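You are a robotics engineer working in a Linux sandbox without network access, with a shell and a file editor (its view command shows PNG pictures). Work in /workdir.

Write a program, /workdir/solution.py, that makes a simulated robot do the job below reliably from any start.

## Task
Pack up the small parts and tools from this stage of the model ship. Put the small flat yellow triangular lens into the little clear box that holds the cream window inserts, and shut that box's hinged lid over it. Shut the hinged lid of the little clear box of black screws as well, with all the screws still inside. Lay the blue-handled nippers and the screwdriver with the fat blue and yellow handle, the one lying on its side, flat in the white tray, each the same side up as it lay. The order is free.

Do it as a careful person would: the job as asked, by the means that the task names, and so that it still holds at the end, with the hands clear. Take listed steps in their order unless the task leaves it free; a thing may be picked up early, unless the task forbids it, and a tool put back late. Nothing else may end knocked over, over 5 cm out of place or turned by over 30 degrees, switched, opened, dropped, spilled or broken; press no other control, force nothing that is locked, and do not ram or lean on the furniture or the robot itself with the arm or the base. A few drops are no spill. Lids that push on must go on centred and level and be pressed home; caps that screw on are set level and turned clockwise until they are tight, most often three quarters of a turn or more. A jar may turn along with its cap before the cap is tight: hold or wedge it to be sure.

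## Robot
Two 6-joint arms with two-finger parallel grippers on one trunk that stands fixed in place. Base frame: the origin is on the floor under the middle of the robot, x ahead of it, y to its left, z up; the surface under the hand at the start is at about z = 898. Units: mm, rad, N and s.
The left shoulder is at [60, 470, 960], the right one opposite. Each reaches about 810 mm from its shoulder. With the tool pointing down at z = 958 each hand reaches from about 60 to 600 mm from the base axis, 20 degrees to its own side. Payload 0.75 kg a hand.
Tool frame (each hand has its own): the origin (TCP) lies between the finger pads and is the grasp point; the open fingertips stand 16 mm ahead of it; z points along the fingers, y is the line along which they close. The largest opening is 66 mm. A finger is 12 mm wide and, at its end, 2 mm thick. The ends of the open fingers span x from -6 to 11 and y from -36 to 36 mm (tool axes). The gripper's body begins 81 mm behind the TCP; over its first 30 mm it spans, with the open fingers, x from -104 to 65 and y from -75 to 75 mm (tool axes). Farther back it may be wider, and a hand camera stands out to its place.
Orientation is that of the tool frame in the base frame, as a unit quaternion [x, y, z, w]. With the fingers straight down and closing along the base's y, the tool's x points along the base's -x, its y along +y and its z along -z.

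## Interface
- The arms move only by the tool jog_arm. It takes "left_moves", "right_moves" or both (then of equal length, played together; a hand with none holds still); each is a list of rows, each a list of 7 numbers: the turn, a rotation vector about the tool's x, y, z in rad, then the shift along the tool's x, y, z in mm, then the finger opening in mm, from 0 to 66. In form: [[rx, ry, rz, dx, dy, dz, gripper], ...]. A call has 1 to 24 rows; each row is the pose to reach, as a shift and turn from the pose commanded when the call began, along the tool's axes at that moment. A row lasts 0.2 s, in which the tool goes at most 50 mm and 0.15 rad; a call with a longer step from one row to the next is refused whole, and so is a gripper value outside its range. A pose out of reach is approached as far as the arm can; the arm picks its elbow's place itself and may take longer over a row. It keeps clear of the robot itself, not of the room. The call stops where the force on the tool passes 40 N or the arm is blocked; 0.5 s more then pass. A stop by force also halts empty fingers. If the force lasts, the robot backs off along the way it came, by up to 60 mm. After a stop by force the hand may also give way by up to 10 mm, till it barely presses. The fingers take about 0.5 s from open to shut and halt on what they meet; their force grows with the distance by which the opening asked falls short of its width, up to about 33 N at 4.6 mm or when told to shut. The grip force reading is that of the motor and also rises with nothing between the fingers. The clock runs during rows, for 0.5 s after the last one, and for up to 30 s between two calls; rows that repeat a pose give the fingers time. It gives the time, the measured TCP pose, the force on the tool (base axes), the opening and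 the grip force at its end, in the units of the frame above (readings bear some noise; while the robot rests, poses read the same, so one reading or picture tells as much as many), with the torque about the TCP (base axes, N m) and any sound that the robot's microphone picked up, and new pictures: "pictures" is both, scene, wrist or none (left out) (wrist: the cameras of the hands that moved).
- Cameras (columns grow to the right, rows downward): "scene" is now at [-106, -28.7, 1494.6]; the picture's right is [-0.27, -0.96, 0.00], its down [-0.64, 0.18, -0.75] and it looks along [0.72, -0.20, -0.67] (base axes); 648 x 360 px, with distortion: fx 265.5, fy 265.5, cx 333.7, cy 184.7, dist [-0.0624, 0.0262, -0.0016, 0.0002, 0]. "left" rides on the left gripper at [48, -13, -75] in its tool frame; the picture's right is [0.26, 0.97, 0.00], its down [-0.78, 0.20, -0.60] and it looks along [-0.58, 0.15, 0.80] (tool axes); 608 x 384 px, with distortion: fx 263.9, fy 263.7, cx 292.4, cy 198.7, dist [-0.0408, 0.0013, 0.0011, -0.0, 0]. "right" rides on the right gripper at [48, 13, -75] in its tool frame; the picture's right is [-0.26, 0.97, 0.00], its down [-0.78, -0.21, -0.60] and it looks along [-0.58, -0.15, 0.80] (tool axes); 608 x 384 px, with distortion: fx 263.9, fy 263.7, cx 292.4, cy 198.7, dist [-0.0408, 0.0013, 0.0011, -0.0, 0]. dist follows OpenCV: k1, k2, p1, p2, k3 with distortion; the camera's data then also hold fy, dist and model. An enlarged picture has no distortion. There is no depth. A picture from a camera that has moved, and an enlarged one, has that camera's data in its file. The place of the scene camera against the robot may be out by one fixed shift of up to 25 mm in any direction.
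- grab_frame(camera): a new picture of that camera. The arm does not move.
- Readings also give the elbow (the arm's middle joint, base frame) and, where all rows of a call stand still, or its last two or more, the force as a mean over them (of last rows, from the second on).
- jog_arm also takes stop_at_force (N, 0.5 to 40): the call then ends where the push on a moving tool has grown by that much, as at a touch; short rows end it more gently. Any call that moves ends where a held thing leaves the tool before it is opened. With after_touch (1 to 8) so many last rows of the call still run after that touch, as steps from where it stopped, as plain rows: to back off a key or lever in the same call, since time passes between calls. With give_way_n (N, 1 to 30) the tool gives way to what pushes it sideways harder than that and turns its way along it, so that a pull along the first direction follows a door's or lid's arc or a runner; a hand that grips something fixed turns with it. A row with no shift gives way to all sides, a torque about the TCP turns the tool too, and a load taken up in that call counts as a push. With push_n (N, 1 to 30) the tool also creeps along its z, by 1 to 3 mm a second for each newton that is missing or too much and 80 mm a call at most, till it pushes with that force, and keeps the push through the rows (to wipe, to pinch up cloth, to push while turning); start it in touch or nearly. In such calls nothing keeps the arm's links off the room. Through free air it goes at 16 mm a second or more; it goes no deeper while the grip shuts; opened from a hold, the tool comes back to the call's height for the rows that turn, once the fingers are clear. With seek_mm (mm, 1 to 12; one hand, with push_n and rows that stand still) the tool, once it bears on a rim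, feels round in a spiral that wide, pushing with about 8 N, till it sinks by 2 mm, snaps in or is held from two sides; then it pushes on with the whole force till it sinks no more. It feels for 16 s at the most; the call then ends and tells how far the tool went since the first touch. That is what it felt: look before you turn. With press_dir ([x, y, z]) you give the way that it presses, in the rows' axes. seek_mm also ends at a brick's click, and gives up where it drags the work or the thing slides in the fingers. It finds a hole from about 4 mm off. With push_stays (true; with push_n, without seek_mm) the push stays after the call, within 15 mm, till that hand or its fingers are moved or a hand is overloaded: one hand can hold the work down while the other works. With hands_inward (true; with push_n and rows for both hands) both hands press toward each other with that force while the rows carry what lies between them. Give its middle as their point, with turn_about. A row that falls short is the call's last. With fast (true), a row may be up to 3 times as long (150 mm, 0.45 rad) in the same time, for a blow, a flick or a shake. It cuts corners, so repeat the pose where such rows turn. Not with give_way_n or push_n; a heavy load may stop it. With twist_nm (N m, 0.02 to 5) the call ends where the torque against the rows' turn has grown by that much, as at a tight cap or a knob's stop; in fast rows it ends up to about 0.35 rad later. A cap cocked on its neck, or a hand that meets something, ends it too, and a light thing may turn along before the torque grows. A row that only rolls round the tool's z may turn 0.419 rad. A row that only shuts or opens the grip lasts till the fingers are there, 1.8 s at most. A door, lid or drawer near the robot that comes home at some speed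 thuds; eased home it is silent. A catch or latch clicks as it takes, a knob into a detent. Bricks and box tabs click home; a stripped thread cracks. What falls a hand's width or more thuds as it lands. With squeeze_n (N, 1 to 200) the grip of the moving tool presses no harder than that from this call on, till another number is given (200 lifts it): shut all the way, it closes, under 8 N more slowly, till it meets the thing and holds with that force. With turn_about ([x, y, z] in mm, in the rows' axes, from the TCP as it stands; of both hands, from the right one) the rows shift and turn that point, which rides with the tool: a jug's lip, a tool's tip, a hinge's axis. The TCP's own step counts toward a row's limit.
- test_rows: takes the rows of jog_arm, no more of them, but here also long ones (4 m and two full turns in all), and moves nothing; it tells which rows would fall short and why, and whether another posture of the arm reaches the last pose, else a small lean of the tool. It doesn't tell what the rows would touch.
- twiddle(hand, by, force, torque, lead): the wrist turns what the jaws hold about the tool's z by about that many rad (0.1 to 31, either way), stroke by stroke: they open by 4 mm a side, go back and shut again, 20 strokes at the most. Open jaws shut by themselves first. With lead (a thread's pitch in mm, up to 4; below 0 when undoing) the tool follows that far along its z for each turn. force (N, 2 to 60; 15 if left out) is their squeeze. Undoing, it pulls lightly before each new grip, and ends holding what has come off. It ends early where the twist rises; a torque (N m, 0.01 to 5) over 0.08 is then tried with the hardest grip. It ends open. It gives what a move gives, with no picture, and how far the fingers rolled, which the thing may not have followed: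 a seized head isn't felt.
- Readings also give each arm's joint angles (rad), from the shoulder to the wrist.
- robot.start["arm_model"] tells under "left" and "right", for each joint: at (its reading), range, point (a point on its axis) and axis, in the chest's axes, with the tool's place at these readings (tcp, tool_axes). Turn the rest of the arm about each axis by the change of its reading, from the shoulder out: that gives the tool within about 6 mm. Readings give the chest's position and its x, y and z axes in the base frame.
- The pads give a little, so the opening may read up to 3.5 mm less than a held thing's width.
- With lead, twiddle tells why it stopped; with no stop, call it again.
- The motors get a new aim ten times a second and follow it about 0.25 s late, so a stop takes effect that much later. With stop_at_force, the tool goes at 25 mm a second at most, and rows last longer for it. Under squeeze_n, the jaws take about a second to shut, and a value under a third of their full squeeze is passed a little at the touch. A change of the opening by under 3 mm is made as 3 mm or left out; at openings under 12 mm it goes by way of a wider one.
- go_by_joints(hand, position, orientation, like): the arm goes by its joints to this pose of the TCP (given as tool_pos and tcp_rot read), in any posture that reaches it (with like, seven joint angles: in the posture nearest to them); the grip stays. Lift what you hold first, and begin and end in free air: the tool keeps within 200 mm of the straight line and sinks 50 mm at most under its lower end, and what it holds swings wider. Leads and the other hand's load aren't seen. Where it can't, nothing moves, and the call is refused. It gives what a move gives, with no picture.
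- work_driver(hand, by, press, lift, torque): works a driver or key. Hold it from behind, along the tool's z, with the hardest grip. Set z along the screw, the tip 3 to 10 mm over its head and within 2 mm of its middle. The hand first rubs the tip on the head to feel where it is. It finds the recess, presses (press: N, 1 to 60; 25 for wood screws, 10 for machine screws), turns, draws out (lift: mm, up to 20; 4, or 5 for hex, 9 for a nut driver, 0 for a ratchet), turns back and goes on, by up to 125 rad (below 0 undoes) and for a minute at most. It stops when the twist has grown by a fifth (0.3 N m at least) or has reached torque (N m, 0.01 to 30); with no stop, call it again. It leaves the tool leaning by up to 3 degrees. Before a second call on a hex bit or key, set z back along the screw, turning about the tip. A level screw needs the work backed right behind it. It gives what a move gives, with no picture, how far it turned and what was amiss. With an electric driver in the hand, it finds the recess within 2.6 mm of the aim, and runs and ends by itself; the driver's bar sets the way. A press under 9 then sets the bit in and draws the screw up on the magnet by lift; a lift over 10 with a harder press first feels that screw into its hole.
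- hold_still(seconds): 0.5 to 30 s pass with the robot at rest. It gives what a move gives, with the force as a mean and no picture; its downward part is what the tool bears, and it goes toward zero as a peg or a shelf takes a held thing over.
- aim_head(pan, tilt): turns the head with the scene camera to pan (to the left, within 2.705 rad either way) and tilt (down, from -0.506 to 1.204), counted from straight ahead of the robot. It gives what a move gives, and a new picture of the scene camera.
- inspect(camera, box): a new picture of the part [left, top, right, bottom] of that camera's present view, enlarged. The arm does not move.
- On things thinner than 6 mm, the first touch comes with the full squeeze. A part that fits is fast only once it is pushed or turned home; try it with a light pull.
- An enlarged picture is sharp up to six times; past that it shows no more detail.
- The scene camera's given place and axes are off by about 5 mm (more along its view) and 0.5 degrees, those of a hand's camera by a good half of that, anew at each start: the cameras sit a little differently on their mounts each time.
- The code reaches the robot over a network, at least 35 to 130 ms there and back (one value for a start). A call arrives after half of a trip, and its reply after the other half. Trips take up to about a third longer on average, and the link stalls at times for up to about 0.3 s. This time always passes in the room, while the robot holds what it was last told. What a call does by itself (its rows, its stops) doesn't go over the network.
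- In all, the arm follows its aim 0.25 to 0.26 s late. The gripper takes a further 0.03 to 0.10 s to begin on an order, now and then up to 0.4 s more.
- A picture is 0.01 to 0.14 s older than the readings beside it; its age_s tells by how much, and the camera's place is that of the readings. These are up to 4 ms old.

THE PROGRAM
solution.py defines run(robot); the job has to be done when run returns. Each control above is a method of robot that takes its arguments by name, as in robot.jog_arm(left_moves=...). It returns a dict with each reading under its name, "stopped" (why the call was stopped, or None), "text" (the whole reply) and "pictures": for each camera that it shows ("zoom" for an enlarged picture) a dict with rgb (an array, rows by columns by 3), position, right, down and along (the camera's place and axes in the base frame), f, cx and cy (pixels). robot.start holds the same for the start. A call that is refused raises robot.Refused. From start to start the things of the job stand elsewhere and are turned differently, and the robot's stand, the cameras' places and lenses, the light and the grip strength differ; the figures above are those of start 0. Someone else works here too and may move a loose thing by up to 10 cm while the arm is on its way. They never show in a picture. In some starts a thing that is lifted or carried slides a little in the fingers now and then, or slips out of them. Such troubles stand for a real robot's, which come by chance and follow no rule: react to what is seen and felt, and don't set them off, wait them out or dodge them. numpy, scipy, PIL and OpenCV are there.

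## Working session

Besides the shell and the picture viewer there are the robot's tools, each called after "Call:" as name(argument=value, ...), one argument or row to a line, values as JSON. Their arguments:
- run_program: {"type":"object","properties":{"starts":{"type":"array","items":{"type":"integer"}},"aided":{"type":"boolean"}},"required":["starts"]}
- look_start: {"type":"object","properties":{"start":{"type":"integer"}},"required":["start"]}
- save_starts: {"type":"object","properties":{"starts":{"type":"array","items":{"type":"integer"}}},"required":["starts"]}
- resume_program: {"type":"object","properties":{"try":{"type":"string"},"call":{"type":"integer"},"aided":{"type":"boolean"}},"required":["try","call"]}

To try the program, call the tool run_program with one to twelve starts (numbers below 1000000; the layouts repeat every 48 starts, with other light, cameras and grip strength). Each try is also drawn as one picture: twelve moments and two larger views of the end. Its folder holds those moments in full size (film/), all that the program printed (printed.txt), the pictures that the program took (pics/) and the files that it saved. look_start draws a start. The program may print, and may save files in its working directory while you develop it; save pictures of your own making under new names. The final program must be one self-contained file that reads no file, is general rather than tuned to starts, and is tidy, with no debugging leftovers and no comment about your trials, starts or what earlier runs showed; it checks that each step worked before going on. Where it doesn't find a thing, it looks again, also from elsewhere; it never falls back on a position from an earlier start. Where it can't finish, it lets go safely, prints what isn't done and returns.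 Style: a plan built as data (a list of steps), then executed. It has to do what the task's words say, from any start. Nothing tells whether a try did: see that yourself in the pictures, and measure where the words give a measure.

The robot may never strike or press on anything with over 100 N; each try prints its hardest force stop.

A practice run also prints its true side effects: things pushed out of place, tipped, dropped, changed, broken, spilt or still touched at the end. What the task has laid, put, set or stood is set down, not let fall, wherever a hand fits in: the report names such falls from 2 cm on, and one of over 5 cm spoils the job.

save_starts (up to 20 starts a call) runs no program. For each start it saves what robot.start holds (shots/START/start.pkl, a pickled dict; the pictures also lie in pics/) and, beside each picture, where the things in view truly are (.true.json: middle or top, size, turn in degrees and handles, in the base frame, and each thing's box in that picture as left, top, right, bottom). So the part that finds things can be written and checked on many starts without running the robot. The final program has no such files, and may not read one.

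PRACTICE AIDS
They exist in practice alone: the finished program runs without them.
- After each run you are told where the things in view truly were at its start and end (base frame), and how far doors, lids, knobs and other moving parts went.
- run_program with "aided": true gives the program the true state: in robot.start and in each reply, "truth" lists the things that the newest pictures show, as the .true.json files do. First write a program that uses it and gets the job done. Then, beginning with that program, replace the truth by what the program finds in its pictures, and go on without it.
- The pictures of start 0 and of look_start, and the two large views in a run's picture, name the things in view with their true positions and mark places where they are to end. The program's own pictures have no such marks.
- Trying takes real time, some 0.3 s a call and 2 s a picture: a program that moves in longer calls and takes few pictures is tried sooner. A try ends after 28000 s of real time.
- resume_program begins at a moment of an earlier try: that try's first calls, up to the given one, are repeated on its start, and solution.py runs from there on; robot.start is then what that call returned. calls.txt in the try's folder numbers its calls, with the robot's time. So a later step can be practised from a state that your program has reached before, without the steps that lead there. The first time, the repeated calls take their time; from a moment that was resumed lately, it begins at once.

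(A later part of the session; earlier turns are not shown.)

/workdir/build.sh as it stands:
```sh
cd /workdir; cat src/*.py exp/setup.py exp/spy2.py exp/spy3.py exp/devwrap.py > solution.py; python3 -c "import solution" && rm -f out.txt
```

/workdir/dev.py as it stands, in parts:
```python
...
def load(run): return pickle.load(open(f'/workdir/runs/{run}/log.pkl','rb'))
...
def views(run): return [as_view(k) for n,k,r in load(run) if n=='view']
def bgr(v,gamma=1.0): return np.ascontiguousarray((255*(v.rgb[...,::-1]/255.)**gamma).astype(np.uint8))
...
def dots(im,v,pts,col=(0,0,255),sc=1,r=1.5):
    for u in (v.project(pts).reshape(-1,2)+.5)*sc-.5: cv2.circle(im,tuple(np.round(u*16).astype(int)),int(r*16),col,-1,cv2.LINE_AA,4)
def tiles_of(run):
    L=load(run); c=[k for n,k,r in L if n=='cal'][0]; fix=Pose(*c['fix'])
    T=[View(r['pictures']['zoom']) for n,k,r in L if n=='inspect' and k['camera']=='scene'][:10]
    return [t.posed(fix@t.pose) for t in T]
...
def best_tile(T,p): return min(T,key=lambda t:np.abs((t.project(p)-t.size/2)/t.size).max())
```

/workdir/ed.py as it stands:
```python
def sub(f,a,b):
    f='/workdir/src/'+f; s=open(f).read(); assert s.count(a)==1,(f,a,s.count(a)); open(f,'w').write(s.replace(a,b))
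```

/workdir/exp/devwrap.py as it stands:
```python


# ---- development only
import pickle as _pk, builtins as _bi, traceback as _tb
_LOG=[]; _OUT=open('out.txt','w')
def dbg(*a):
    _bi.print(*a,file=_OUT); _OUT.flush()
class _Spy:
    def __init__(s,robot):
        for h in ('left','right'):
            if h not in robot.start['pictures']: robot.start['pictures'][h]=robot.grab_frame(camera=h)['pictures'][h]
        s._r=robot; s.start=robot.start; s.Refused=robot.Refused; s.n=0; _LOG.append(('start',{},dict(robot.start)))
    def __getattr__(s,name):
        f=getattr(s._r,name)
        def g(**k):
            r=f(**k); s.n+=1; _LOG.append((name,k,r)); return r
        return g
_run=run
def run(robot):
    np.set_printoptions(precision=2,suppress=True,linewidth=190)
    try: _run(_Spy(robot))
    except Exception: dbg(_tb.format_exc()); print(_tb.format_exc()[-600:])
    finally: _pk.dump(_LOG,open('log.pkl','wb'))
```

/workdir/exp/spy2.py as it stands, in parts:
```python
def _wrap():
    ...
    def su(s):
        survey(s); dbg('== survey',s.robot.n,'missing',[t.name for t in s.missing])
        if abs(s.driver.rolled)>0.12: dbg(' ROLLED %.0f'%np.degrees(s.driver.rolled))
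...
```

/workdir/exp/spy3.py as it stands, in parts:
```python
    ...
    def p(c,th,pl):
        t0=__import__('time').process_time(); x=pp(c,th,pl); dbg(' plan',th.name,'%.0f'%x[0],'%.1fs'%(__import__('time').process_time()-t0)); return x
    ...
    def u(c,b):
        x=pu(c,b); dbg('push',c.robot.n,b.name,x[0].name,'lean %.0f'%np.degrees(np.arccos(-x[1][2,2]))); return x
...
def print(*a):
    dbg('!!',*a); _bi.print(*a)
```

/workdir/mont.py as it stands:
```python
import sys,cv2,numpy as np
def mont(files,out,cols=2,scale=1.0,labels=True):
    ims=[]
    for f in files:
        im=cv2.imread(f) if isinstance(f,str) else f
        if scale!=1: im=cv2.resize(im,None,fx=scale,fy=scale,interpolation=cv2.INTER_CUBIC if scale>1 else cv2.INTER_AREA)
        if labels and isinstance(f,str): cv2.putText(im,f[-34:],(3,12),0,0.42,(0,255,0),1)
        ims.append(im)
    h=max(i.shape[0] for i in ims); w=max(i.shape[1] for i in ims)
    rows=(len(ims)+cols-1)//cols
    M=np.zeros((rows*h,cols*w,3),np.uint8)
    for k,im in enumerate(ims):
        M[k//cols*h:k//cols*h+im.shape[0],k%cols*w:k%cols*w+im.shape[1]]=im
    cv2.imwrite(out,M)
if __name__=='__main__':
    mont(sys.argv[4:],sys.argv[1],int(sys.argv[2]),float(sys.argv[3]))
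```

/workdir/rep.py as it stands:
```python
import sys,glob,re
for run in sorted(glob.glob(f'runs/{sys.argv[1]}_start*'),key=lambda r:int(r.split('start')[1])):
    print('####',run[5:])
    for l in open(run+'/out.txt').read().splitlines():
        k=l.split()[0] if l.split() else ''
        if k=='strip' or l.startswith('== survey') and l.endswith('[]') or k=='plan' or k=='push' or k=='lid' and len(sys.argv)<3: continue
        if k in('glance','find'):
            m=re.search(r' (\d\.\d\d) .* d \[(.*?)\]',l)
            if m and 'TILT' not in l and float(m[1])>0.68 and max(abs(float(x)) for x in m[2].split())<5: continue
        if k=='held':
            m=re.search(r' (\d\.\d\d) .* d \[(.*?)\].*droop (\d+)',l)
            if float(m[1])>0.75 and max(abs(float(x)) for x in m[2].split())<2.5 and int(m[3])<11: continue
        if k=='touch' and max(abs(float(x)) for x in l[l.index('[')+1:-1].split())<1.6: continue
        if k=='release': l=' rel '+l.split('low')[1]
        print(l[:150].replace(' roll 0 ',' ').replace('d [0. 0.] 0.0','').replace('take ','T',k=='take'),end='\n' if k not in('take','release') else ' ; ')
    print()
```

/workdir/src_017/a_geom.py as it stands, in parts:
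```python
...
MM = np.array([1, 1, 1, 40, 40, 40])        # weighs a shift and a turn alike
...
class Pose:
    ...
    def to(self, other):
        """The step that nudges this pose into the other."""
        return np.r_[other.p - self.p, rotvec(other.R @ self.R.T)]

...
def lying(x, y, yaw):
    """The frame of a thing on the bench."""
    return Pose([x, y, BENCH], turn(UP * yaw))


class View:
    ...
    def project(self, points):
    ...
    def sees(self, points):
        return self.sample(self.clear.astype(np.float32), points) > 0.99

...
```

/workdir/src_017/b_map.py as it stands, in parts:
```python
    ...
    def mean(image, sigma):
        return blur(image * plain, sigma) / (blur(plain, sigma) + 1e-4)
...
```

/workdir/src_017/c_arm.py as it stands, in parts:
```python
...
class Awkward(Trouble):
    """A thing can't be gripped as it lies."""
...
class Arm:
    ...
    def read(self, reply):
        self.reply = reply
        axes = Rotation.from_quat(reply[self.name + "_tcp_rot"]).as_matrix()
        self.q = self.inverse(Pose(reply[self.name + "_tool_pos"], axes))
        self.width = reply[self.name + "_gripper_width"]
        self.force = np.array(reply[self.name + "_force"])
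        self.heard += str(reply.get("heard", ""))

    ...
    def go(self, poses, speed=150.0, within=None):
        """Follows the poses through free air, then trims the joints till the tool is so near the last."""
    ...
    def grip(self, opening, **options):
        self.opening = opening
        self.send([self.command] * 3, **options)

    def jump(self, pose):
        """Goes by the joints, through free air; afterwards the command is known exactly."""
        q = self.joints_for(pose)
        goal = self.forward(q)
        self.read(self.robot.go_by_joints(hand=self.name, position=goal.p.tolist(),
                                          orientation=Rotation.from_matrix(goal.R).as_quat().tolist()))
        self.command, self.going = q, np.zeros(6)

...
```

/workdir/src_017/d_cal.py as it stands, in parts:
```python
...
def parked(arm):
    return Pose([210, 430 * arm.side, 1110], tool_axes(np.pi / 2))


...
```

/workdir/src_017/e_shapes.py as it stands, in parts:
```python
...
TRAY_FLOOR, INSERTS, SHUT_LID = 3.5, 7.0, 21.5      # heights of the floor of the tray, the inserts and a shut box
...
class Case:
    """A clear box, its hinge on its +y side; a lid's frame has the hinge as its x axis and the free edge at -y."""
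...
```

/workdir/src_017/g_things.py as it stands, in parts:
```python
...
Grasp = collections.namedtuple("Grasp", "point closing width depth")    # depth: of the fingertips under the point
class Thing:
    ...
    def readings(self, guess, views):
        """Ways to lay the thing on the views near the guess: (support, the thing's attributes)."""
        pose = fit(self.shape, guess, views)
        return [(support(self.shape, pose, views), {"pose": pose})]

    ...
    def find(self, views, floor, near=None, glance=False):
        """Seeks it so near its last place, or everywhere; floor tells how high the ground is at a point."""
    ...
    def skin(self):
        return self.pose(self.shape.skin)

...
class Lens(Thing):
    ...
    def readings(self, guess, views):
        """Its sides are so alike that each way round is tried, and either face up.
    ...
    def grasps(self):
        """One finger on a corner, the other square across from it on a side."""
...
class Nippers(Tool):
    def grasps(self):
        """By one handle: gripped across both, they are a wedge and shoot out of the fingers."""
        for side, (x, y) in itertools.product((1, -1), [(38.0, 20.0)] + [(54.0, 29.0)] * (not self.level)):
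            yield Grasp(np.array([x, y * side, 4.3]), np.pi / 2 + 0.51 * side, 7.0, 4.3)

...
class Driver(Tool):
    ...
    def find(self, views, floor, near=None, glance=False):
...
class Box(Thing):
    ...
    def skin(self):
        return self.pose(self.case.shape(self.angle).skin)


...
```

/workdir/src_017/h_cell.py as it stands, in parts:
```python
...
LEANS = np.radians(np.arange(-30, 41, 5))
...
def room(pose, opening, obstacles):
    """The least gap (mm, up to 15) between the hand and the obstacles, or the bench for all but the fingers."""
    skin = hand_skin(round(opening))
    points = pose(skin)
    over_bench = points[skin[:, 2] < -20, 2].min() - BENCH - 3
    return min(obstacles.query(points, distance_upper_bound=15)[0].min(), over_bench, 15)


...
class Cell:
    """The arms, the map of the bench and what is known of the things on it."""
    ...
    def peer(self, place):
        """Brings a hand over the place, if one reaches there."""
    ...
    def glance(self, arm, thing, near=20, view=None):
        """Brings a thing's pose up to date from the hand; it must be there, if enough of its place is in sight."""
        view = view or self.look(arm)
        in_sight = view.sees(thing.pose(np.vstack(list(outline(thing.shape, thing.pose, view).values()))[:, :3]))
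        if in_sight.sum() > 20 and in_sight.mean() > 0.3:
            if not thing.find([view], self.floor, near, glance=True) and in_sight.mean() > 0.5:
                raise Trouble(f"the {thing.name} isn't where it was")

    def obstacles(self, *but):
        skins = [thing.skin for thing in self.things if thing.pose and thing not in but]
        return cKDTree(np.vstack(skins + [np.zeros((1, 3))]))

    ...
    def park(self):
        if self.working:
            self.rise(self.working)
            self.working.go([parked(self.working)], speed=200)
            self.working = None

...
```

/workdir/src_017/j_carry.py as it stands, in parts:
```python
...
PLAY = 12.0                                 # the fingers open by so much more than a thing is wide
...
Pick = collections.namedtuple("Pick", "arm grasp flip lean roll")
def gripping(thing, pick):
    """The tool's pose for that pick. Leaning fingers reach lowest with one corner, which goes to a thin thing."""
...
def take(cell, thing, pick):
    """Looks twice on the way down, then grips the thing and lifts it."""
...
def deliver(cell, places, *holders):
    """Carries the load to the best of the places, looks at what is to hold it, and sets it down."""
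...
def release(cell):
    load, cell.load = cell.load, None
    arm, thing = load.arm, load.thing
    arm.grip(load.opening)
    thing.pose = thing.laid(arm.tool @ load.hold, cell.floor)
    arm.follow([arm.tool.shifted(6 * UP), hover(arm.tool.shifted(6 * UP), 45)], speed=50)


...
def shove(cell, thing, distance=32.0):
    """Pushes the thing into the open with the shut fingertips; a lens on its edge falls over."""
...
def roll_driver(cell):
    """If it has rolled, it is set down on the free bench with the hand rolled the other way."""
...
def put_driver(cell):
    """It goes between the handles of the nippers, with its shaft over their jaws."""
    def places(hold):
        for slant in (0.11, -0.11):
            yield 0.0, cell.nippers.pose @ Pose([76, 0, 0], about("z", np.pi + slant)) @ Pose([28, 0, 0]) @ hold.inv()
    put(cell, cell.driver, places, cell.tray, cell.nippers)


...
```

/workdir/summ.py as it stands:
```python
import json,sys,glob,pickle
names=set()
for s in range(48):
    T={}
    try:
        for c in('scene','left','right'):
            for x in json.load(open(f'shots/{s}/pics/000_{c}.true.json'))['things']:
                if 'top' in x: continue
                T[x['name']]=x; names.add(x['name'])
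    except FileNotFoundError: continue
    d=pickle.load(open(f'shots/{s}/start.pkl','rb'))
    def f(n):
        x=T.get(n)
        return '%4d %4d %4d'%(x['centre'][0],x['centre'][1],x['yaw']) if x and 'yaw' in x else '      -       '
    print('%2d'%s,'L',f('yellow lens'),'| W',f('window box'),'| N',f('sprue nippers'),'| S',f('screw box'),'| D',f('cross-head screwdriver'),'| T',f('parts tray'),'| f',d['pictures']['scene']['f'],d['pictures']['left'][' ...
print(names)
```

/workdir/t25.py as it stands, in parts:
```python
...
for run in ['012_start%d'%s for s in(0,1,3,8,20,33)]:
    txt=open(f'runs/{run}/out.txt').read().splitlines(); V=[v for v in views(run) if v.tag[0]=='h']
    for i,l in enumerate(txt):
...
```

```bash
cd /workdir && grep -n "ROLLED\|take.*screwdriver\|find ewdriver\|DROP\|release\|!!" runs/017_start12/out.txt | cut -c1-130 | tail -42; cat > t35.py <<'E'
# zooms of the driver at each survey
from dev import *
run=sys.argv[1]; import re
V=views(run); O=open(f'runs/{run}/out.txt').read().splitlines()
ims=[]; P=None
for i,l in enumerate(O):
    m=re.match(r' (?:find|glance) ewdriver \S+ \S+ \[(.*?)\] (-?\d+)',l)
    if m: p=np.array(m[1].split(),float); P=lying(p[0],p[1],np.radians(float(m[2])))
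    if l.startswith('== survey') and int(l.split()[2])>int(sys.argv[2]):
        n=int(l.split()[2]); Z=[v for v in V if v.tag[0]=='z' and n-14<int(v.tag[1:])<=n and v.sees(P([-30,0,12])[None]).all()]
        v=best_tile(Z,P([-30,0,12])); u=v.project(P([-28,0,12])).astype(int); im=cv2.copyMakeBorder(bgr(v),90,90,90,90,0)[u[1]:u[1]+180,u[0]:u[0]+180].copy()
        cv2.putText(im,'%d %s'%(n,O[i+1][7:] if i+1<len(O) and 'ROLLED' in O[i+1] else '0'),(3,15),0,0.5,(0,255,255)); ims.append(im)
mont(ims,'v/a.png',6,1)
E
python3 t35.py 017_start12 250
```

```text
6: find ewdriver None 0.92 [ 322.9 -115.2    0. ] -17 d [0. 0.] 0.0   
20:DROP 118 yellow lens 3 8 [316. 138.  34.] None
21:!! put the lens in the box of inserts: DROP
35:release 151 [267.2 104.7  10. ] low 9.9
53:DROP 214 nippers 0 8 [486. -93.  37.] None
54:!! lay the nippers in the tray: DROP
68:release 257 [ 475.2 -204.5    3.9] low 3.7
73:take 274 screwdriver right lean 0 roll 0 flip 3 [-28.   0.  12.]
77:DROP 290 screwdriver 6 9 [ 411. -196.   44.] None
78:!! lay the screwdriver in the tray: DROP
81: find ewdriver 25 0.18 [ 322.5 -115.2    0. ] -17 d [0. 0.] 0.0   
82: find ewdriver None 0.81 [ 422.9 -207.4    3.5] -8 d [100.5 -92.2] 8.6   
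84: ROLLED 81
86:take 306 screwdriver right lean 0 roll 26 flip 3 [-28.   0.  12.]
94:release 337 [ 285.8 -181.6    4.9] low 0.4
97: find ewdriver 25 0.86 [ 292.1 -182.8    0. ] -90 d [ 6.5 -0.9] 0.4   
99: ROLLED 51
101:take 355 screwdriver right lean 0 roll 25 flip 3 [-28.   0.  12.]
109:release 379 [ 284.1 -182.7    4.6] low 0.2
112: find ewdriver 25 0.79 [ 295.5 -183.8    0. ] -89 d [11.2 -1.2] 1.1   
114: ROLLED -18
116:take 397 screwdriver right lean 0 roll -9 flip 3 [-28.   0.  12.]
124:release 423 [ 298.1 -180.7    2.6] low 2.3
127: find ewdriver 25 0.80 [ 307.1 -179.9    0. ] -89 d [8.3 0.7] 1.2   
129: ROLLED -51
131:take 440 screwdriver right lean 0 roll -26 flip 3 [-28.   0.  12.]
139:release 466 [ 302.8 -182.6    3.7] low -0.6
142: find ewdriver 25 0.84 [ 313.4 -183.7    0. ] -89 d [ 9.7 -1. ] 1.6   
144: ROLLED -66
146:take 483 screwdriver right lean 0 roll -13 flip 3 [-28.   0.  12.]
154:release 505 [ 298.4 -182.9    1.2] low -0.1
157: find ewdriver 25 0.84 [ 296.  -184.1    0. ] -89 d [-4.2 -1.1] 0.7   
159: ROLLED -90
161:take 522 screwdriver right lean 0 roll -26 flip 3 [-28.   0.  12.]
169:release 548 [ 302.2 -182.2    3.7] low -0.6
172: find ewdriver 25 0.79 [ 292.5 -183.2    0. ] -90 d [-11.   -1.1] 0.3   
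175:take 565 screwdriver right lean 0 roll 0 flip 3 [-28.   0.  12.]
184:release 586 [ 427.2 -207.6    3.8] low 3.8
```

View /workdir/v/a.png

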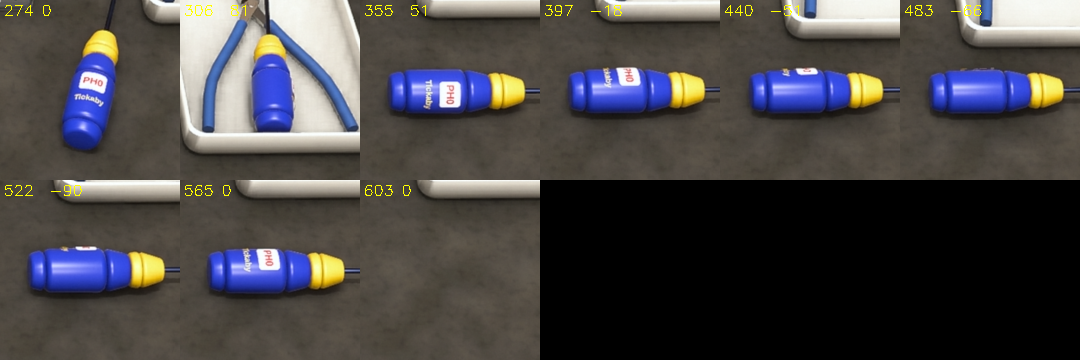

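```bash
cd /workdir && cat ed.py && cat > /tmp/e1.py <<'E'
import sys; sys.path.insert(0,'/workdir')
from ed import sub
sub('h_cell','''            self.working.go([parked(self.working)], speed=200)
            self.working = None''','''            self.working.go([parked(self.working)], speed=200)
            self.working.jump(parked(self.working))
            self.working = None''')
sub('c_arm','''"""Goes by the joints, through free air; afterwards the command is known exactly."""''','''"""Goes by the joints, through free air; afterwards the command is known exactly, as it isn't after a stop."""''')
sub('j_carry','corner = np.clip(pick.lean / 0.25, -1, 1) * 3.4 * (grasp.depth < 2)','corner = np.clip(pick.lean / 0.4, -1, 1) * 3.2 * (grasp.depth < 2)')
sub('j_carry','''def release(cell):
    load, cell.load = cell.load, None
    arm, thing = load.arm, load.thing
    arm.grip(load.opening)
''','''def release(cell):
    """Opens wider where there is room, so as not to brush the thing on the way up."""
    load, cell.load = cell.load, None
    arm, thing = load.arm, load.thing
    arm.grip(load.opening + PLAY * (room(arm.tool, load.opening + PLAY, cell.obstacles(thing)) > 6))
''')
sub('k_plan','done=lambda: driver.right_side_up),','done=lambda: driver.right_side_up, attempts=12),')
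sub('g_things','''        yield Grasp(np.array([-28.0, 0, 12.2]), np.pi / 2, 24.4, 9.0)
''','''        for x, width in [(-28.0, 24.4)] + [(-46.0, 24.4), (-6.0, 20.0)] * (not self.level):
            yield Grasp(np.array([x, 0, 12.2]), np.pi / 2, width, 9.0)
''')
E
python3 /tmp/e1.py; grep -n "DROP\|find ewdriver\|!!\|SHOVE\|plan screw" runs/017_start19/out.txt | cut -c1-140 | tail -12;  grep -n "DROP\|low lens\|!!\|SHOVE\|plan yel\|^take" runs/017_start6/out.txt | cut -c1-140 | head -20
```

```text
def sub(f,a,b):
    f='/workdir/src/'+f; s=open(f).read(); assert s.count(a)==1,(f,a,s.count(a)); open(f,'w').write(s.replace(a,b))
173: plan screwdriver inf 0.1s
174: plan screwdriver inf 0.1s
175:!! no hand can take the screwdriver from where it lies
176:SHOVE 321 screwdriver
177:!! lay the screwdriver in the tray: no hand gets at the screwdriver
180: plan screwdriver inf 0.1s
181: plan screwdriver inf 0.1s
182:!! no hand can take the screwdriver from where it lies
183:SHOVE 323 screwdriver
184:!! lay the screwdriver in the tray: no hand gets at the screwdriver
187:!! not done: keep the screwdriver the same side up
188:!! not done: lay the screwdriver in the tray
4: find low lens None 0.97 [429.9 182.1   0. ] -161 d [0. 0.] 0.0   
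14: plan yellow lens 5 1.3s
15:take 97 yellow lens left lean 0 roll 0 flip 0 [-2.  3.  1.]
16: glance low lens 20 0.98 [429.5 181.6   0. ] -161 d [-0.3 -0.4] 0.3   
17: glance low lens 20 0.99 [429.7 181.9   0. ] -161 d [0.2 0.3] -0.2   
20:DROP 114 yellow lens 6 8 [323. 242.  33.] None
21:!! put the lens in the box of inserts: DROP
22: find low lens 25 0.00 [429.7 181.9   0. ] -161 d [0. 0.] 0.0   
23: find low lens None 0.99 [364.  231.7   0. ] -163 d [-65.7  49.8] -2.4   
25: plan yellow lens 22 1.0s
26:take 130 yellow lens left lean 0 roll 0 flip 0 [-2.  3.  1.]
27: glance low lens 20 0.76 [354.1 227.6   0. ] -37 d [-9.9 -4.1] 126.6   
28:!! the fingers can't get hold of the yellow lens
29:SHOVE 133 yellow lens
30:!! put the lens in the box of inserts: no hand gets at the yellow lens
31: find low lens 25 0.99 [363.9 231.7   0. ] -163 d [9.9 4. ] -126.4   
33: plan yellow lens 23 1.0s
34:take 137 yellow lens left lean 0 roll 0 flip 0 [-2.  3.  1.]
35: glance low lens 20 0.78 [354.  227.8   0. ] -36 d [-10.   -3.8] 127.0   
36:!! the fingers can't get hold of the yellow lensTraceback (most recent call last):
  File "/tmp/e1.py", line 3, in <module>
    sub('h_cell','''            self.working.go([parked(self.working)], speed=200)
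    ~~~^^^^^^^^^^^^^^^^^^^^^^^^^^^^^^^^^^^^^^^^^^^^^^^^^^^^^^^^^^^^^^^^^^^^^^^^^^^
                self.working = None''','''            self.working.go([parked(self.working)], speed=200)
                ^^^^^^^^^^^^^^^^^^^^^^^^^^^^^^^^^^^^^^^^^^^^^^^^^^^^^^^^^^^^^^^^^^^^^^^^^^^^^^^^^^^^^^^^
                self.working.jump(parked(self.working))
                ^^^^^^^^^^^^^^^^^^^^^^^^^^^^^^^^^^^^^^^
                self.working = None''')
                ^^^^^^^^^^^^^^^^^^^^^^^
  File "/workdir/ed.py", line 2, in sub
    f='/workdir/src/'+f; s=open(f).read(); assert s.count(a)==1,(f,a,s.count(a)); open(f,'w').write(s.replace(a,b))
                           ~~~~^^^
FileNotFoundError: [Errno 2] No such file or directory: '/workdir/src/h_cell'
```

```bash
cd /workdir && sed -i "s#f='/workdir/src/'+f;#f='/workdir/src/'+f.removesuffix('.py')+'.py';#" ed.py && python3 /tmp/e1.py && cat > /tmp/e2.py <<'E'
import sys; sys.path.insert(0,'/workdir')
from ed import sub
sub('j_carry','''def put(cell, thing, places, *holders):
    """Takes the thing to one''','''def carry(cell, thing, places, holders):
    """Takes the thing to one''')
sub('j_carry','''    try:
        if not pick:
            raise Awkward(f"no hand can take the {thing.name} from where it lies")
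        take(cell, thing, pick)
    except Awkward as trouble:
        print(trouble)
        shove(cell, thing)
    else:
        deliver(cell, places, *holders)
''','''    if not pick:
        raise Awkward(f"no hand can take the {thing.name} from where it lies")
    take(cell, thing, pick)
    deliver(cell, places, *holders)


def put(cell, thing, places, *holders):
    """A thing that can't be gripped is looked at from above and, if that is no help, shoved."""
    with contextlib.suppress(Awkward):
        return carry(cell, thing, places, holders)
    if cell.peer(thing.skin.mean(0)[:2]):
        cell.glance(cell.working, thing)
    try:
        carry(cell, thing, places, holders)
    except Awkward as trouble:
        print(trouble)
        shove(cell, thing)
''')
sub('e_shapes','TRAY_FLOOR, INSERTS, SHUT_LID = 3.5, 7.0, 21.5      # heights of the floor of the tray, the inserts and a shut box',
 'TRAY_FLOOR, INSERTS, BOX_RIM, SHUT_LID = 3.5, 7.0, 15.0, 21.5       # heights over the bench')
sub('g_things','(TRAY_FLOOR, INSERTS, SHUT_LID)','(TRAY_FLOOR, INSERTS, BOX_RIM, SHUT_LID)')
sub('h_cell','''        """How high the ground is at this point: in the tray, on the inserts, on the shut screws or on the bench."""
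        for holder, inside, height in ((self.tray, (77, 57), TRAY_FLOOR), (self.window_box, (25, 25), INSERTS),
                                       (self.screw_box, (23, 23), SHUT_LID)):''','''        """How high the ground is at this point: in the tray, in or on a box, or on the bench."""
        for holder, inside, height in ((self.tray, (77, 57), TRAY_FLOOR), (self.screw_box, (23, 23), SHUT_LID),
                                       (self.window_box, (23, 23), INSERTS), (self.window_box, (31, 31), BOX_RIM)):''')
sub('h_cell','Case(26.5, 15, 4.7)','Case(26.5, BOX_RIM, 4.7)')
E
python3 /tmp/e2.py; sh build.sh; grep -n "find  inserts\|find nippers\|find ewdriver\|find tray" runs/017_start6/out.txt runs/017_start19/out.txt | cut -c1-150 | head -20; tail -1 runs/017_start19/calls.txt
```

```text
runs/017_start6/out.txt:1: find tray None 0.86 [ 425.4 -162.4    0. ] 0 d [0. 0.] 0.0   
runs/017_start6/out.txt:2: find  inserts None 0.91 [324.2 240.3   0. ] 99 d [0. 0.] 0.0 lid 105  
runs/017_start6/out.txt:5: find nippers None 0.82 [485.1  12.8   0. ] -89 d [0. 0.] 0.0   
runs/017_start6/out.txt:6: find ewdriver None 0.91 [317.  -71.2   0. ] -17 d [0. 0.] 0.0   
runs/017_start6/out.txt:89: find nippers 25 0.00 [488.   14.3   0. ] -91 d [0. 0.] 0.0   
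runs/017_start6/out.txt:90: find nippers None 0.84 [ 490.3 -112.    12.1] -154 d [   2.3 -126.3] -63.3   
runs/017_start6/out.txt:101: find tray 25 0.90 [ 427.8 -163.3    0. ] 1 d [ 2.5 -1.2] 0.1   
runs/017_start6/out.txt:102: find nippers 25 0.90 [ 464.9 -165.1    3.5] 179 d [-3.4 -5.7] -1.5   
runs/017_start6/out.txt:111: find ewdriver 25 0.00 [316.6 -71.4   0. ] -17 d [0. 0.] 0.0   
runs/017_start6/out.txt:112: find ewdriver None 0.72 [ 409.  -147.4    2.5] 4 d [ 92.4 -76. ] 19.9  TILT 16 
runs/017_start19/out.txt:1: find tray None 0.92 [ 435.3 -264.6    0. ] 0 d [0. 0.] 0.0   
runs/017_start19/out.txt:2: find  inserts None 0.93 [457.4  98.5   0. ] 36 d [0. 0.] 0.0 lid 105  
runs/017_start19/out.txt:5: find nippers None 0.97 [ 519.9 -117.6    0. ] 109 d [0. 0.] 0.0   
runs/017_start19/out.txt:6: find ewdriver None 0.92 [ 327.3 -173.7    0. ] -17 d [0. 0.] 0.0   
runs/017_start19/out.txt:13: find nippers 25 0.98 [489.7 -96.5   0. ] 89 d [-30.1  21.1] -20.1   
runs/017_start19/out.txt:55: find nippers 25 0.93 [ 464.8 -128.3    0. ] 73 d [-24.3 -32. ] -15.9   
runs/017_start19/out.txt:77: find nippers 25 0.80 [ 395.4 -267.6    3.5] 2 d [ 1.8 -2.5] 1.9   
runs/017_start19/out.txt:78: find ewdriver 25 0.00 [ 326.9 -173.6    0. ] -17 d [0. 0.] 0.0   
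runs/017_start19/out.txt:79: find ewdriver None 0.84 [ 398.7 -268.5    3.5] -119 d [ 71.7 -94.9] -101.5   
325 590.9 s inspect
```

```bash
cd /workdir && cat > t36.py <<'E'
from dev import *
run='017_start19'; V=[v for v in views(run) if v.tag[0]=='z']; 
L=load(run)
class R: start=L[0][2]; Refused=Exception
c=Cell(R); cal=[k for n,k,r in L if n=='cal'][0]
for a,e in zip(c.arms,cal['errors']): a.errors=e
T=tiles_of(run); c.strip=np.array([435-195,435+82])
for t in c.things: t.find(T,c.floor)
c.window_box.angle=c.screw_box.angle=0
v=V[-2]
for t in (c.tray,c.nippers,c.driver): print(t.name,t.find([v],c.floor),t.score,t.pose.p,np.degrees(t.pose.yaw),t.level,np.degrees(c.driver.rolled))
for r in c.driver.readings(c.driver.pose,[v]): print(r[0],r[1]['pose'].p,r[1]['pose'].R[2])
im=bgr(v); dots(im,v,c.driver.skin[::5],r=0.8); dots(im,v,c.tray.skin[::2],(0,255,0),r=0.6)
u=v.project(c.tray.pose.p).astype(int); cv2.imwrite('v/a.png',cv2.resize(im[max(u[1]-170,0):u[1]+170,max(u[0]-200,0):u[0]+200],None,fx=2,fy=2))
ob=c.obstacles(c.driver)
for x,w in ((-28,24.4),(-46,24.4),(-6,20),(6,16)):
    g=Grasp(np.array([x,0,12.2]),np.pi/2,w,9.)
    best=max((room(gripping(c.driver,Pick(c.arms[1],g,f,l,0.)),w+PLAY,ob),f,l) for f in(0,np.pi) for l in LEANS)
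    g=g._replace(depth=3.)
    best2=max((room(gripping(c.driver,Pick(c.arms[1],g,f,l,0.)),w+PLAY,ob),f,l) for f in(0,np.pi) for l in LEANS)
    print(x,np.round(best,2),np.round(best2,2))
E
python3 t36.py
```

```text
tray True 0.9319461759462263 [ 435.56 -264.68  897.  ] -0.2565766758978886 True 0.0
nippers True 0.7937844410368086 [ 395.73 -268.1   900.5 ] 1.9736816028079347 True 0.0
screwdriver True 0.8364332845518103 [ 398.73 -268.45  900.5 ] -118.90160323546507 True -57.000000000000014
0.8449020480217478 [ 398.7  -268.49  900.5 ] [0. 0. 1.]
-28 [0.73 0.   0.09] [ 3.32  0.   -0.52]
-46 [1.22 3.14 0.26] [3.61 0.   0.17]
-6 [ 0.94  3.14 -0.35] [6.51 0.   0.7 ]
6 [ 0.65  3.14 -0.35] [ 1.49  3.14 -0.26]
```

View /workdir/v/a.png

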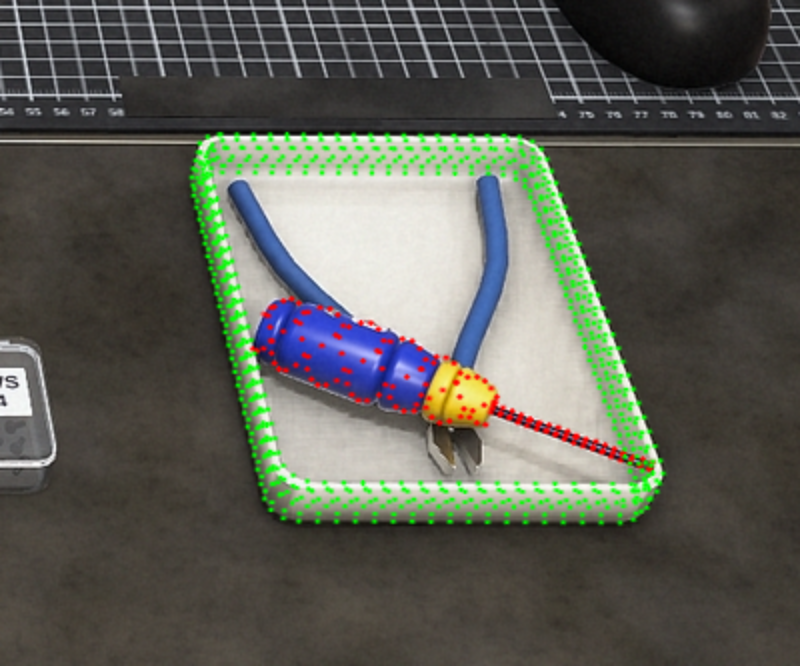

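```bash
cd /workdir && cat > /tmp/e3.py <<'E'
import sys; sys.path.insert(0,'/workdir')
from ed import sub
sub('g_things','''Grasp = collections.namedtuple("Grasp", "point closing width depth")    # depth: of the fingertips under the point''',
'''# The fingertips go so deep under the point; a grasp with a cost is for when the usual one can't be had.
Grasp = collections.namedtuple("Grasp", "point closing width depth cost", defaults=[0.0])''')
sub('g_things','''        for x, width in [(-28.0, 24.4)] + [(-46.0, 24.4), (-6.0, 20.0)] * (not self.level):
            yield Grasp(np.array([x, 0, 12.2]), np.pi / 2, width, 9.0)
''','''        for x, width, depth, cost in ((-28, 24.4, 9, 0), (-28, 24.4, 4, 80), (-6, 20, 4, 100), (-46, 24.4, 4, 120)):
            yield Grasp(np.array([x, 0, 12.2]), np.pi / 2, width, depth, cost)
''')
sub('g_things','''        for side, (x, y) in itertools.product((1, -1), [(38.0, 20.0)] + [(54.0, 29.0)] * (not self.level)):
            yield Grasp(np.array([x, y * side, 4.3]), np.pi / 2 + 0.51 * side, 7.0, 4.3)
''','''        for side, (x, y, cost) in itertools.product((1, -1), [(38, 20, 0)] + [(54, 29, 10)] * (not self.level)):
            yield Grasp(np.array([x, y * side, 4.3]), np.pi / 2 + 0.51 * side, 7.0, 4.3, cost)
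''')
sub('j_carry','yield cost + thing.LEAN_COST','yield cost + grasp.cost + thing.LEAN_COST')
sub('j_carry','''        picks = [pick._replace(grasp=grasp, flip=flip) for grasp in thing.grasps() for flip in (0, np.pi)]
        pick = min(picks, key=lambda each: np.linalg.norm(pose.to(gripping(thing, each)) * MM))
''','''        picks = [pick._replace(grasp=grasp, flip=flip) for grasp in thing.grasps() for flip in (0, np.pi)
                 if grasp.cost == pick.grasp.cost]
        pick = min(picks, key=lambda each: np.linalg.norm(pose.to(gripping(thing, each)) * MM), default=pick)
''')
E
python3 /tmp/e3.py; sh build.sh; cat >> t36.py <<'E'
import builtins
carry0=carry
def take(cell,th,pk): builtins.print('TAKE',pk.arm.name,pk.grasp,pk.lean,pk.roll)
def deliver(*a): pass
t0=time.time(); roll_driver(c); print(time.time()-t0); put_driver(c); print(time.time()-t0)
E
python3 t36.py | tail -4; cat t22.py
```

```text
-28 [0.73 0.   0.09] [ 3.32  0.   -0.52]
-46 [1.22 3.14 0.26] [3.61 0.   0.17]
-6 [ 0.94  3.14 -0.35] [6.51 0.   0.7 ]
6 [ 0.65  3.14 -0.35] [ 1.49  3.14 -0.26]
# planner over the known layouts, from the true poses
from dev import *
import dev,subprocess,re
class R:
    def __init__(s,st): s.start=st
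rows=subprocess.run('python3 summ.py',shell=True,capture_output=True,text=True).stdout.splitlines()[:36]
def cell_for(k):
    c=Cell(R(pickle.load(open(f'shots/{k}/start.pkl','rb')))); f=[[float(x) for x in re.findall(r'-?\d+',p[2:])] for p in rows[k][2:].split('|')[:5]]
    L,W,N,S,D=f; L=L or [400,30,0]
    P=lambda v:lying(v[0],v[1],np.radians(v[2]))
    c.lens.pose=P(L); c.window_box.pose=P(W); c.nippers.pose=P(N)@Pose([-45,-22,0]); c.driver.pose=P(D)
    c.tray.pose=lying(D[0]+109,D[1]-90,0); c.screw_box.pose=lying(D[0]+69,D[1]+60,-np.pi/2)
    c.window_box.angle=c.screw_box.angle=np.radians(105); c.missing=[]; c.strip=c.tray.pose.p[0]+np.array([-203,65])
    return c
def fake_take(c,th,pk):
    pose=gripping(th,pk); c.load=Load(th,pk,pose); c.start=pose; out.append('%s %s%+.0f'%(th.name[:3],pk.arm.name[0],np.degrees(pk.lean))+('R' if pk.roll else ''))
def fake_deliver(c,places,*h):
    l=c.load; cost,(pose,way)=plan_place(l,c.start,places,c.obstacles(l.thing)); P=pose@l.hold
    l.thing.pose=l.thing.laid(P,c.floor)
    high=max(w(l.skin)[:,2].min() for w in way)-BENCH
    out.append('(%.0f%s%s)'%(cost,'' if h else ' relay %d,%d'%tuple(l.thing.skin.mean(0)[:2]),' HIGH' if high>45 else ''))
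def fake_shove(c,t): out.append('SHOVE')
dev.take,dev.deliver,dev.shove=fake_take,fake_deliver,fake_shove
if __name__=='__main__':
  for k in eval(sys.argv[1]):
    c=cell_for(k); out=[]; t0=time.time()
    try:
        for st in plan(c):
            if 'keep' in st.name: continue
            if st.name.startswith('shut'):
                b=c.screw_box if 'screws' in st.name else c.window_box
                a,ax=plan_push(c,b); out.append('lid %s%.0f'%(a.name[0],np.degrees(np.arccos(min(1,-ax[2,2]))))); b.angle=0.; continue
            for i in range(3):
                st.do()
                if st.done(): break
            else: out.append('LOOP')
    except Trouble as e: out.append('FAIL '+str(e))
    print(k,' '.join(out),'%.0fs'%(time.time()-t0),flush=True)Traceback (most recent call last):
  File "/workdir/t36.py", line 26, in <module>
    t0=time.time(); roll_driver(c); print(time.time()-t0); put_driver(c); print(time.time()-t0)
                    ~~~~~~~~~~~^^^
  File "/workdir/src/j_carry.py", line 345, in roll_driver
    put(cell, driver, places)
    ~~~^^^^^^^^^^^^^^^^^^^^^^
  File "/workdir/src/j_carry.py", line 297, in put
    return carry(cell, thing, places, holders)
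  File "/workdir/src/j_carry.py", line 290, in carry
    take(cell, thing, pick)
    ~~~~^^^^^^^^^^^^^^^^^^^
  File "/workdir/src/j_carry.py", line 144, in take
    cell.bring(arm, hover(pose))
    ~~~~~~~~~~^^^^^^^^^^^^^^^^^^
  File "/workdir/src/h_cell.py", line 178, in bring
    arm.go([pose], speed=200, within=3)
    ~~~~~~^^^^^^^^^^^^^^^^^^^^^^^^^^^^^
  File "/workdir/src/c_arm.py", line 173, in go
    stopped = self.follow(poses, speed)
  File "/workdir/src/c_arm.py", line 159, in follow
    return self.send(self.spaced(commands), **options)
           ~~~~~~~~~^^^^^^^^^^^^^^^^^^^^^^^^^^^^^^^^^^
  File "/workdir/src/c_arm.py", line 124, in send
    self.read(self.robot.jog_arm(**{self.name + "_moves": rows}, **options))
              ^^^^^^^^^^^^^^^^^^
AttributeError: type object 'R' has no attribute 'jog_arm'
```

```bash
cd /workdir && (timeout 500 python3 t22.py 'range(0,36,4)' > /tmp/a.txt &) ; timeout 500 python3 t22.py 'range(2,36,4)'; sleep 5; cat /tmp/a.txt
```

```text
2 lid r25 yel l+0 (5) lid l0 nip r+25 (2) scr r+0 (0) 2s
6 lid r25 yel l+0 (5) lid l0 nip r+25 (2) scr r+0 (0) 2s
10 lid r25 yel l+10 (31) lid l15 nip r+25 (2) scr r+0 (0) 6s
14 lid r10 yel l+0 (30) lid l30 nip r+20 (2) scr r+0 (3) 6s
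18 lid r25 yel l+0 (44) lid l20 nip r+35 (2) scr r+5 (4) 7s
22 lid r25 yel l+30 (25) lid l0 nip r+25 (2) scr r+0 (0) 5s
26 lid r25 yel l+0 (4) lid l0 nip r+25 (2) scr r+0 (0) 2s
30 lid r20 yel l+0 (32) lid l20 nip r+40 (5) scr r+0 (4) 6s
34 lid r25 yel l+0 (6) lid l0 nip r+40 (2) scr r+0 (7) 2s
0 lid r20 yel l+0 (30) lid l25 nip r+15 (4) scr r+0 (0) 6s
4 lid r25 yel l+0 (4) lid l0 nip l-15 (17 relay 287,60) nip r-15 (2) scr r+0 (7) 4s
8 lid r25 yel l+0 (16) lid l5 nip r+40 (12) scr r+5 (4) 5s
12 lid r15 yel l+0 (15) lid l0 nip r+15 (2) scr r+0 (3) 4s
16 lid r25 yel l+0 (4) lid l0 nip r+25 (2) scr r+0 (0) 2s
20 lid l30 yel l-5 (25) lid l0 nip l+35 (31 relay 336,-120) nip r+10 (2) scr r-15 (2) 17s
```

Call:
resume_program(
  try="017_start6",
  call=129,
)

```text
start 6: the program ran to its end; ended at 788 s after 326 calls; force stops 2, the hardest at 40 N; side effects: none; picture: runs/019_start6/film.png
truly, at the start (base frame, mm): yellow lens middle [434.0, 180.0, 898.0], turned -161.0 degrees; window box middle [329.0, 242.0, 905.0], turned 99.0 degrees; window box lid middle [291.0, 236.0, 939.0], turned to 105.0 degrees (shut 0.0, open 150.0); screw box lid middle [427.0, -10.0, 938.0], turned to 105.0 degrees (shut 0.0, open 178.0); sprue nippers middle [510.0, -30.0, 902.0], turned -90.0 degrees; parts tray top [430.0, -160.0, 900.0], turned 0.0 degrees; cross-head screwdriver middle [321.0, -70.0, 910.0], turned -17.0 degrees; window insert middle [328.0, 257.0, 903.0], turned -134.0 degrees; window insert middle [340.0, 258.0, 903.0], turned -138.0 degrees; window insert middle [313.0, 254.0, 903.0], turned -87.0 degrees; window insert middle [330.0, 243.0, 903.0], turned -173.0 degrees; window insert middle [343.0, 246.0, 903.0], turned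 -87.0 degrees; window insert middle [314.0, 241.0, 903.0], turned -123.0 degrees; window insert middle [345.0, 231.0, 903.0], turned -94.0 degrees; window insert middle [333.0, 227.0, 903.0], turned -158.0 degrees; window insert middle [317.0, 226.0, 903.0], turned -129.0 degrees
truly, at the end (base frame, mm): yellow lens middle [330.0, 239.0, 905.0], turned 129.0 degrees; window box middle [332.0, 242.0, 905.0], turned 99.0 degrees; window box lid middle [332.0, 242.0, 916.0], turned to -0.0 degrees (shut 0.0, open 150.0); screw box lid middle [391.0, -9.0, 917.0], turned to -0.0 degrees (shut 0.0, open 178.0); sprue nippers middle [424.0, -185.0, 905.0], turned -178.0 degrees; parts tray top [426.0, -168.0, 900.0], turned -1.0 degrees; cross-head screwdriver middle [421.0, -168.0, 915.0], turned -4.0 degrees; port frame screw middle [254.0, -636.0, 913.0], turned to 0.0 degrees (shut 0.0, open 3240.0); window insert middle [316.0, 254.0, 903.0], turned -87.0 degrees; window insert middle [331.0, 257.0, 903.0], turned -133.0 degrees; window insert middle [342.0, 258.0, 903.0], turned -137.0 degrees; window insert middle [317.0, 241.0, 903.0], turned -122.0 degrees; window insert middle [346.0, 245.0, 903.0], turned -86.0 degrees; window insert middle [320.0, 226.0, 903.0], turned -129.0 degrees; window insert middle [336.0, 226.0, 903.0], turned -158.0 degrees; window insert middle [348.0, 231.0, 903.0], turned -93.0 degrees
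truly, parts that move: window box lid turns from 0 (shut) to 150 (open) degrees: 105 at the start, -0 to 105.1 on the way, -0 at the end; screw box lid turns from 0 (shut) to 178 (open) degrees: 105 at the start, -0 to 105 on the way, -0 at the end; nipper handle turns from 0 (shut) to 16 (open) degrees: -0 at the start, -0 to -0 on the way, -0 at the end; port frame screw turns from 0 (shut) to 3240 (open) degrees: 0 at the start, 0 to 0 on the way, 0 at the end; work light key slides from 0 (shut) to 1 (open) mm: -0 at the start, -0 to -0 on the way, -0 at the end; remote number 9 key slides from 0 (shut) to 1 (open) mm: -0 at the start, -0 to -0 on the way, -0 at the end; remote number 8 key slides from 0 (shut) to 1 (open) mm: -0 at the start, -0 to -0 on the way, -0 at the end; remote number 7 key slides from 0 (shut) to 1 (open) mm: -0 at the start, -0 to -0 on the way, -0 at the end
shut the box of screws: the lid of the box of screws didn't click
shut the box of screws: the lid of the box of screws didn't click
shut the box of screws: the lid of the box of screws didn't click
shut the box of screws: the lid of the box of screws didn't click
solution.py:1797: RuntimeWarning: invalid value encountered in arccos
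  x=pu(c,b); dbg('push',c.robot.n,b.name,x[0].name,'lean %.0f'%np.degrees(np.arccos(-x[1][2,2]))); return x
not done: shut the box of screws
```

```bash
cd /workdir
python3 rep.py 019 | cut -c1-260 | head -30; cat /tmp/a.txt; pgrep -fa t22 | head; diff -rq src src_017
```

```text
#### 019_start6
!! shut the box of screws: the lid of the box of screws didn't click
!! shut the box of screws: the lid of the box of screws didn't click
!! shut the box of screws: the lid of the box of screws didn't click
!! shut the box of screws: the lid of the box of screws didn't click
T190 yellow lens left lean 0 flip 0 [-2.  3.  1.] ;  glance low lens 20 0.96 [352.5 225.4  15. ] -163 d [-12.3  -5.9] 0.8   
T196 yellow lens left lean 0 flip 3 [ 3. -2.  1.] ;  rel  9.8 ; T255 nippers right lean 25 flip 3 [ 38. -20.   4.] ;  rel  2.7 ;  find tray 25 0.83 [ 423.7 -170.1    0. ] 0 d [-2.5 -7.6] -0.7   
T293 screwdriver right lean 0 flip 3 [-28.   0.  12.] ;  rel  3.8 ; !! not done: shut the box of screws

0 lid r20 yel l+0 (30) lid l25 nip r+15 (4) scr r+0 (0) 6s
4 lid r25 yel l+0 (4) lid l0 nip l-15 (17 relay 287,60) nip r-15 (2) scr r+0 (7) 4s
8 lid r25 yel l+0 (16) lid l5 nip r+40 (12) scr r+5 (4) 5s
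12 lid r15 yel l+0 (15) lid l0 nip r+15 (2) scr r+0 (3) 4s
16 lid r25 yel l+0 (4) lid l0 nip r+25 (2) scr r+0 (0) 2s
20 lid l30 yel l-5 (25) lid l0 nip l+35 (31 relay 336,-120) nip r+10 (2) scr r-15 (2) 17s
24 lid r25 yel l+10 (21) lid l5 nip r+30 (2) scr r+0 (0) 14s
28 lid r25 yel l+0 (5) lid l0 nip r+40R (21) scr r+0 (7) 2s
32 lid r25 yel l+15 (18) lid l5 nip r+25 (2) scr r+0 (0) 2s
Files src/c_arm.py and src_017/c_arm.py differ
Files src/e_shapes.py and src_017/e_shapes.py differ
Files src/g_things.py and src_017/g_things.py differ
Files src/h_cell.py and src_017/h_cell.py differ
Files src/j_carry.py and src_017/j_carry.py differ
Files src/k_plan.py and src_017/k_plan.py differ
```

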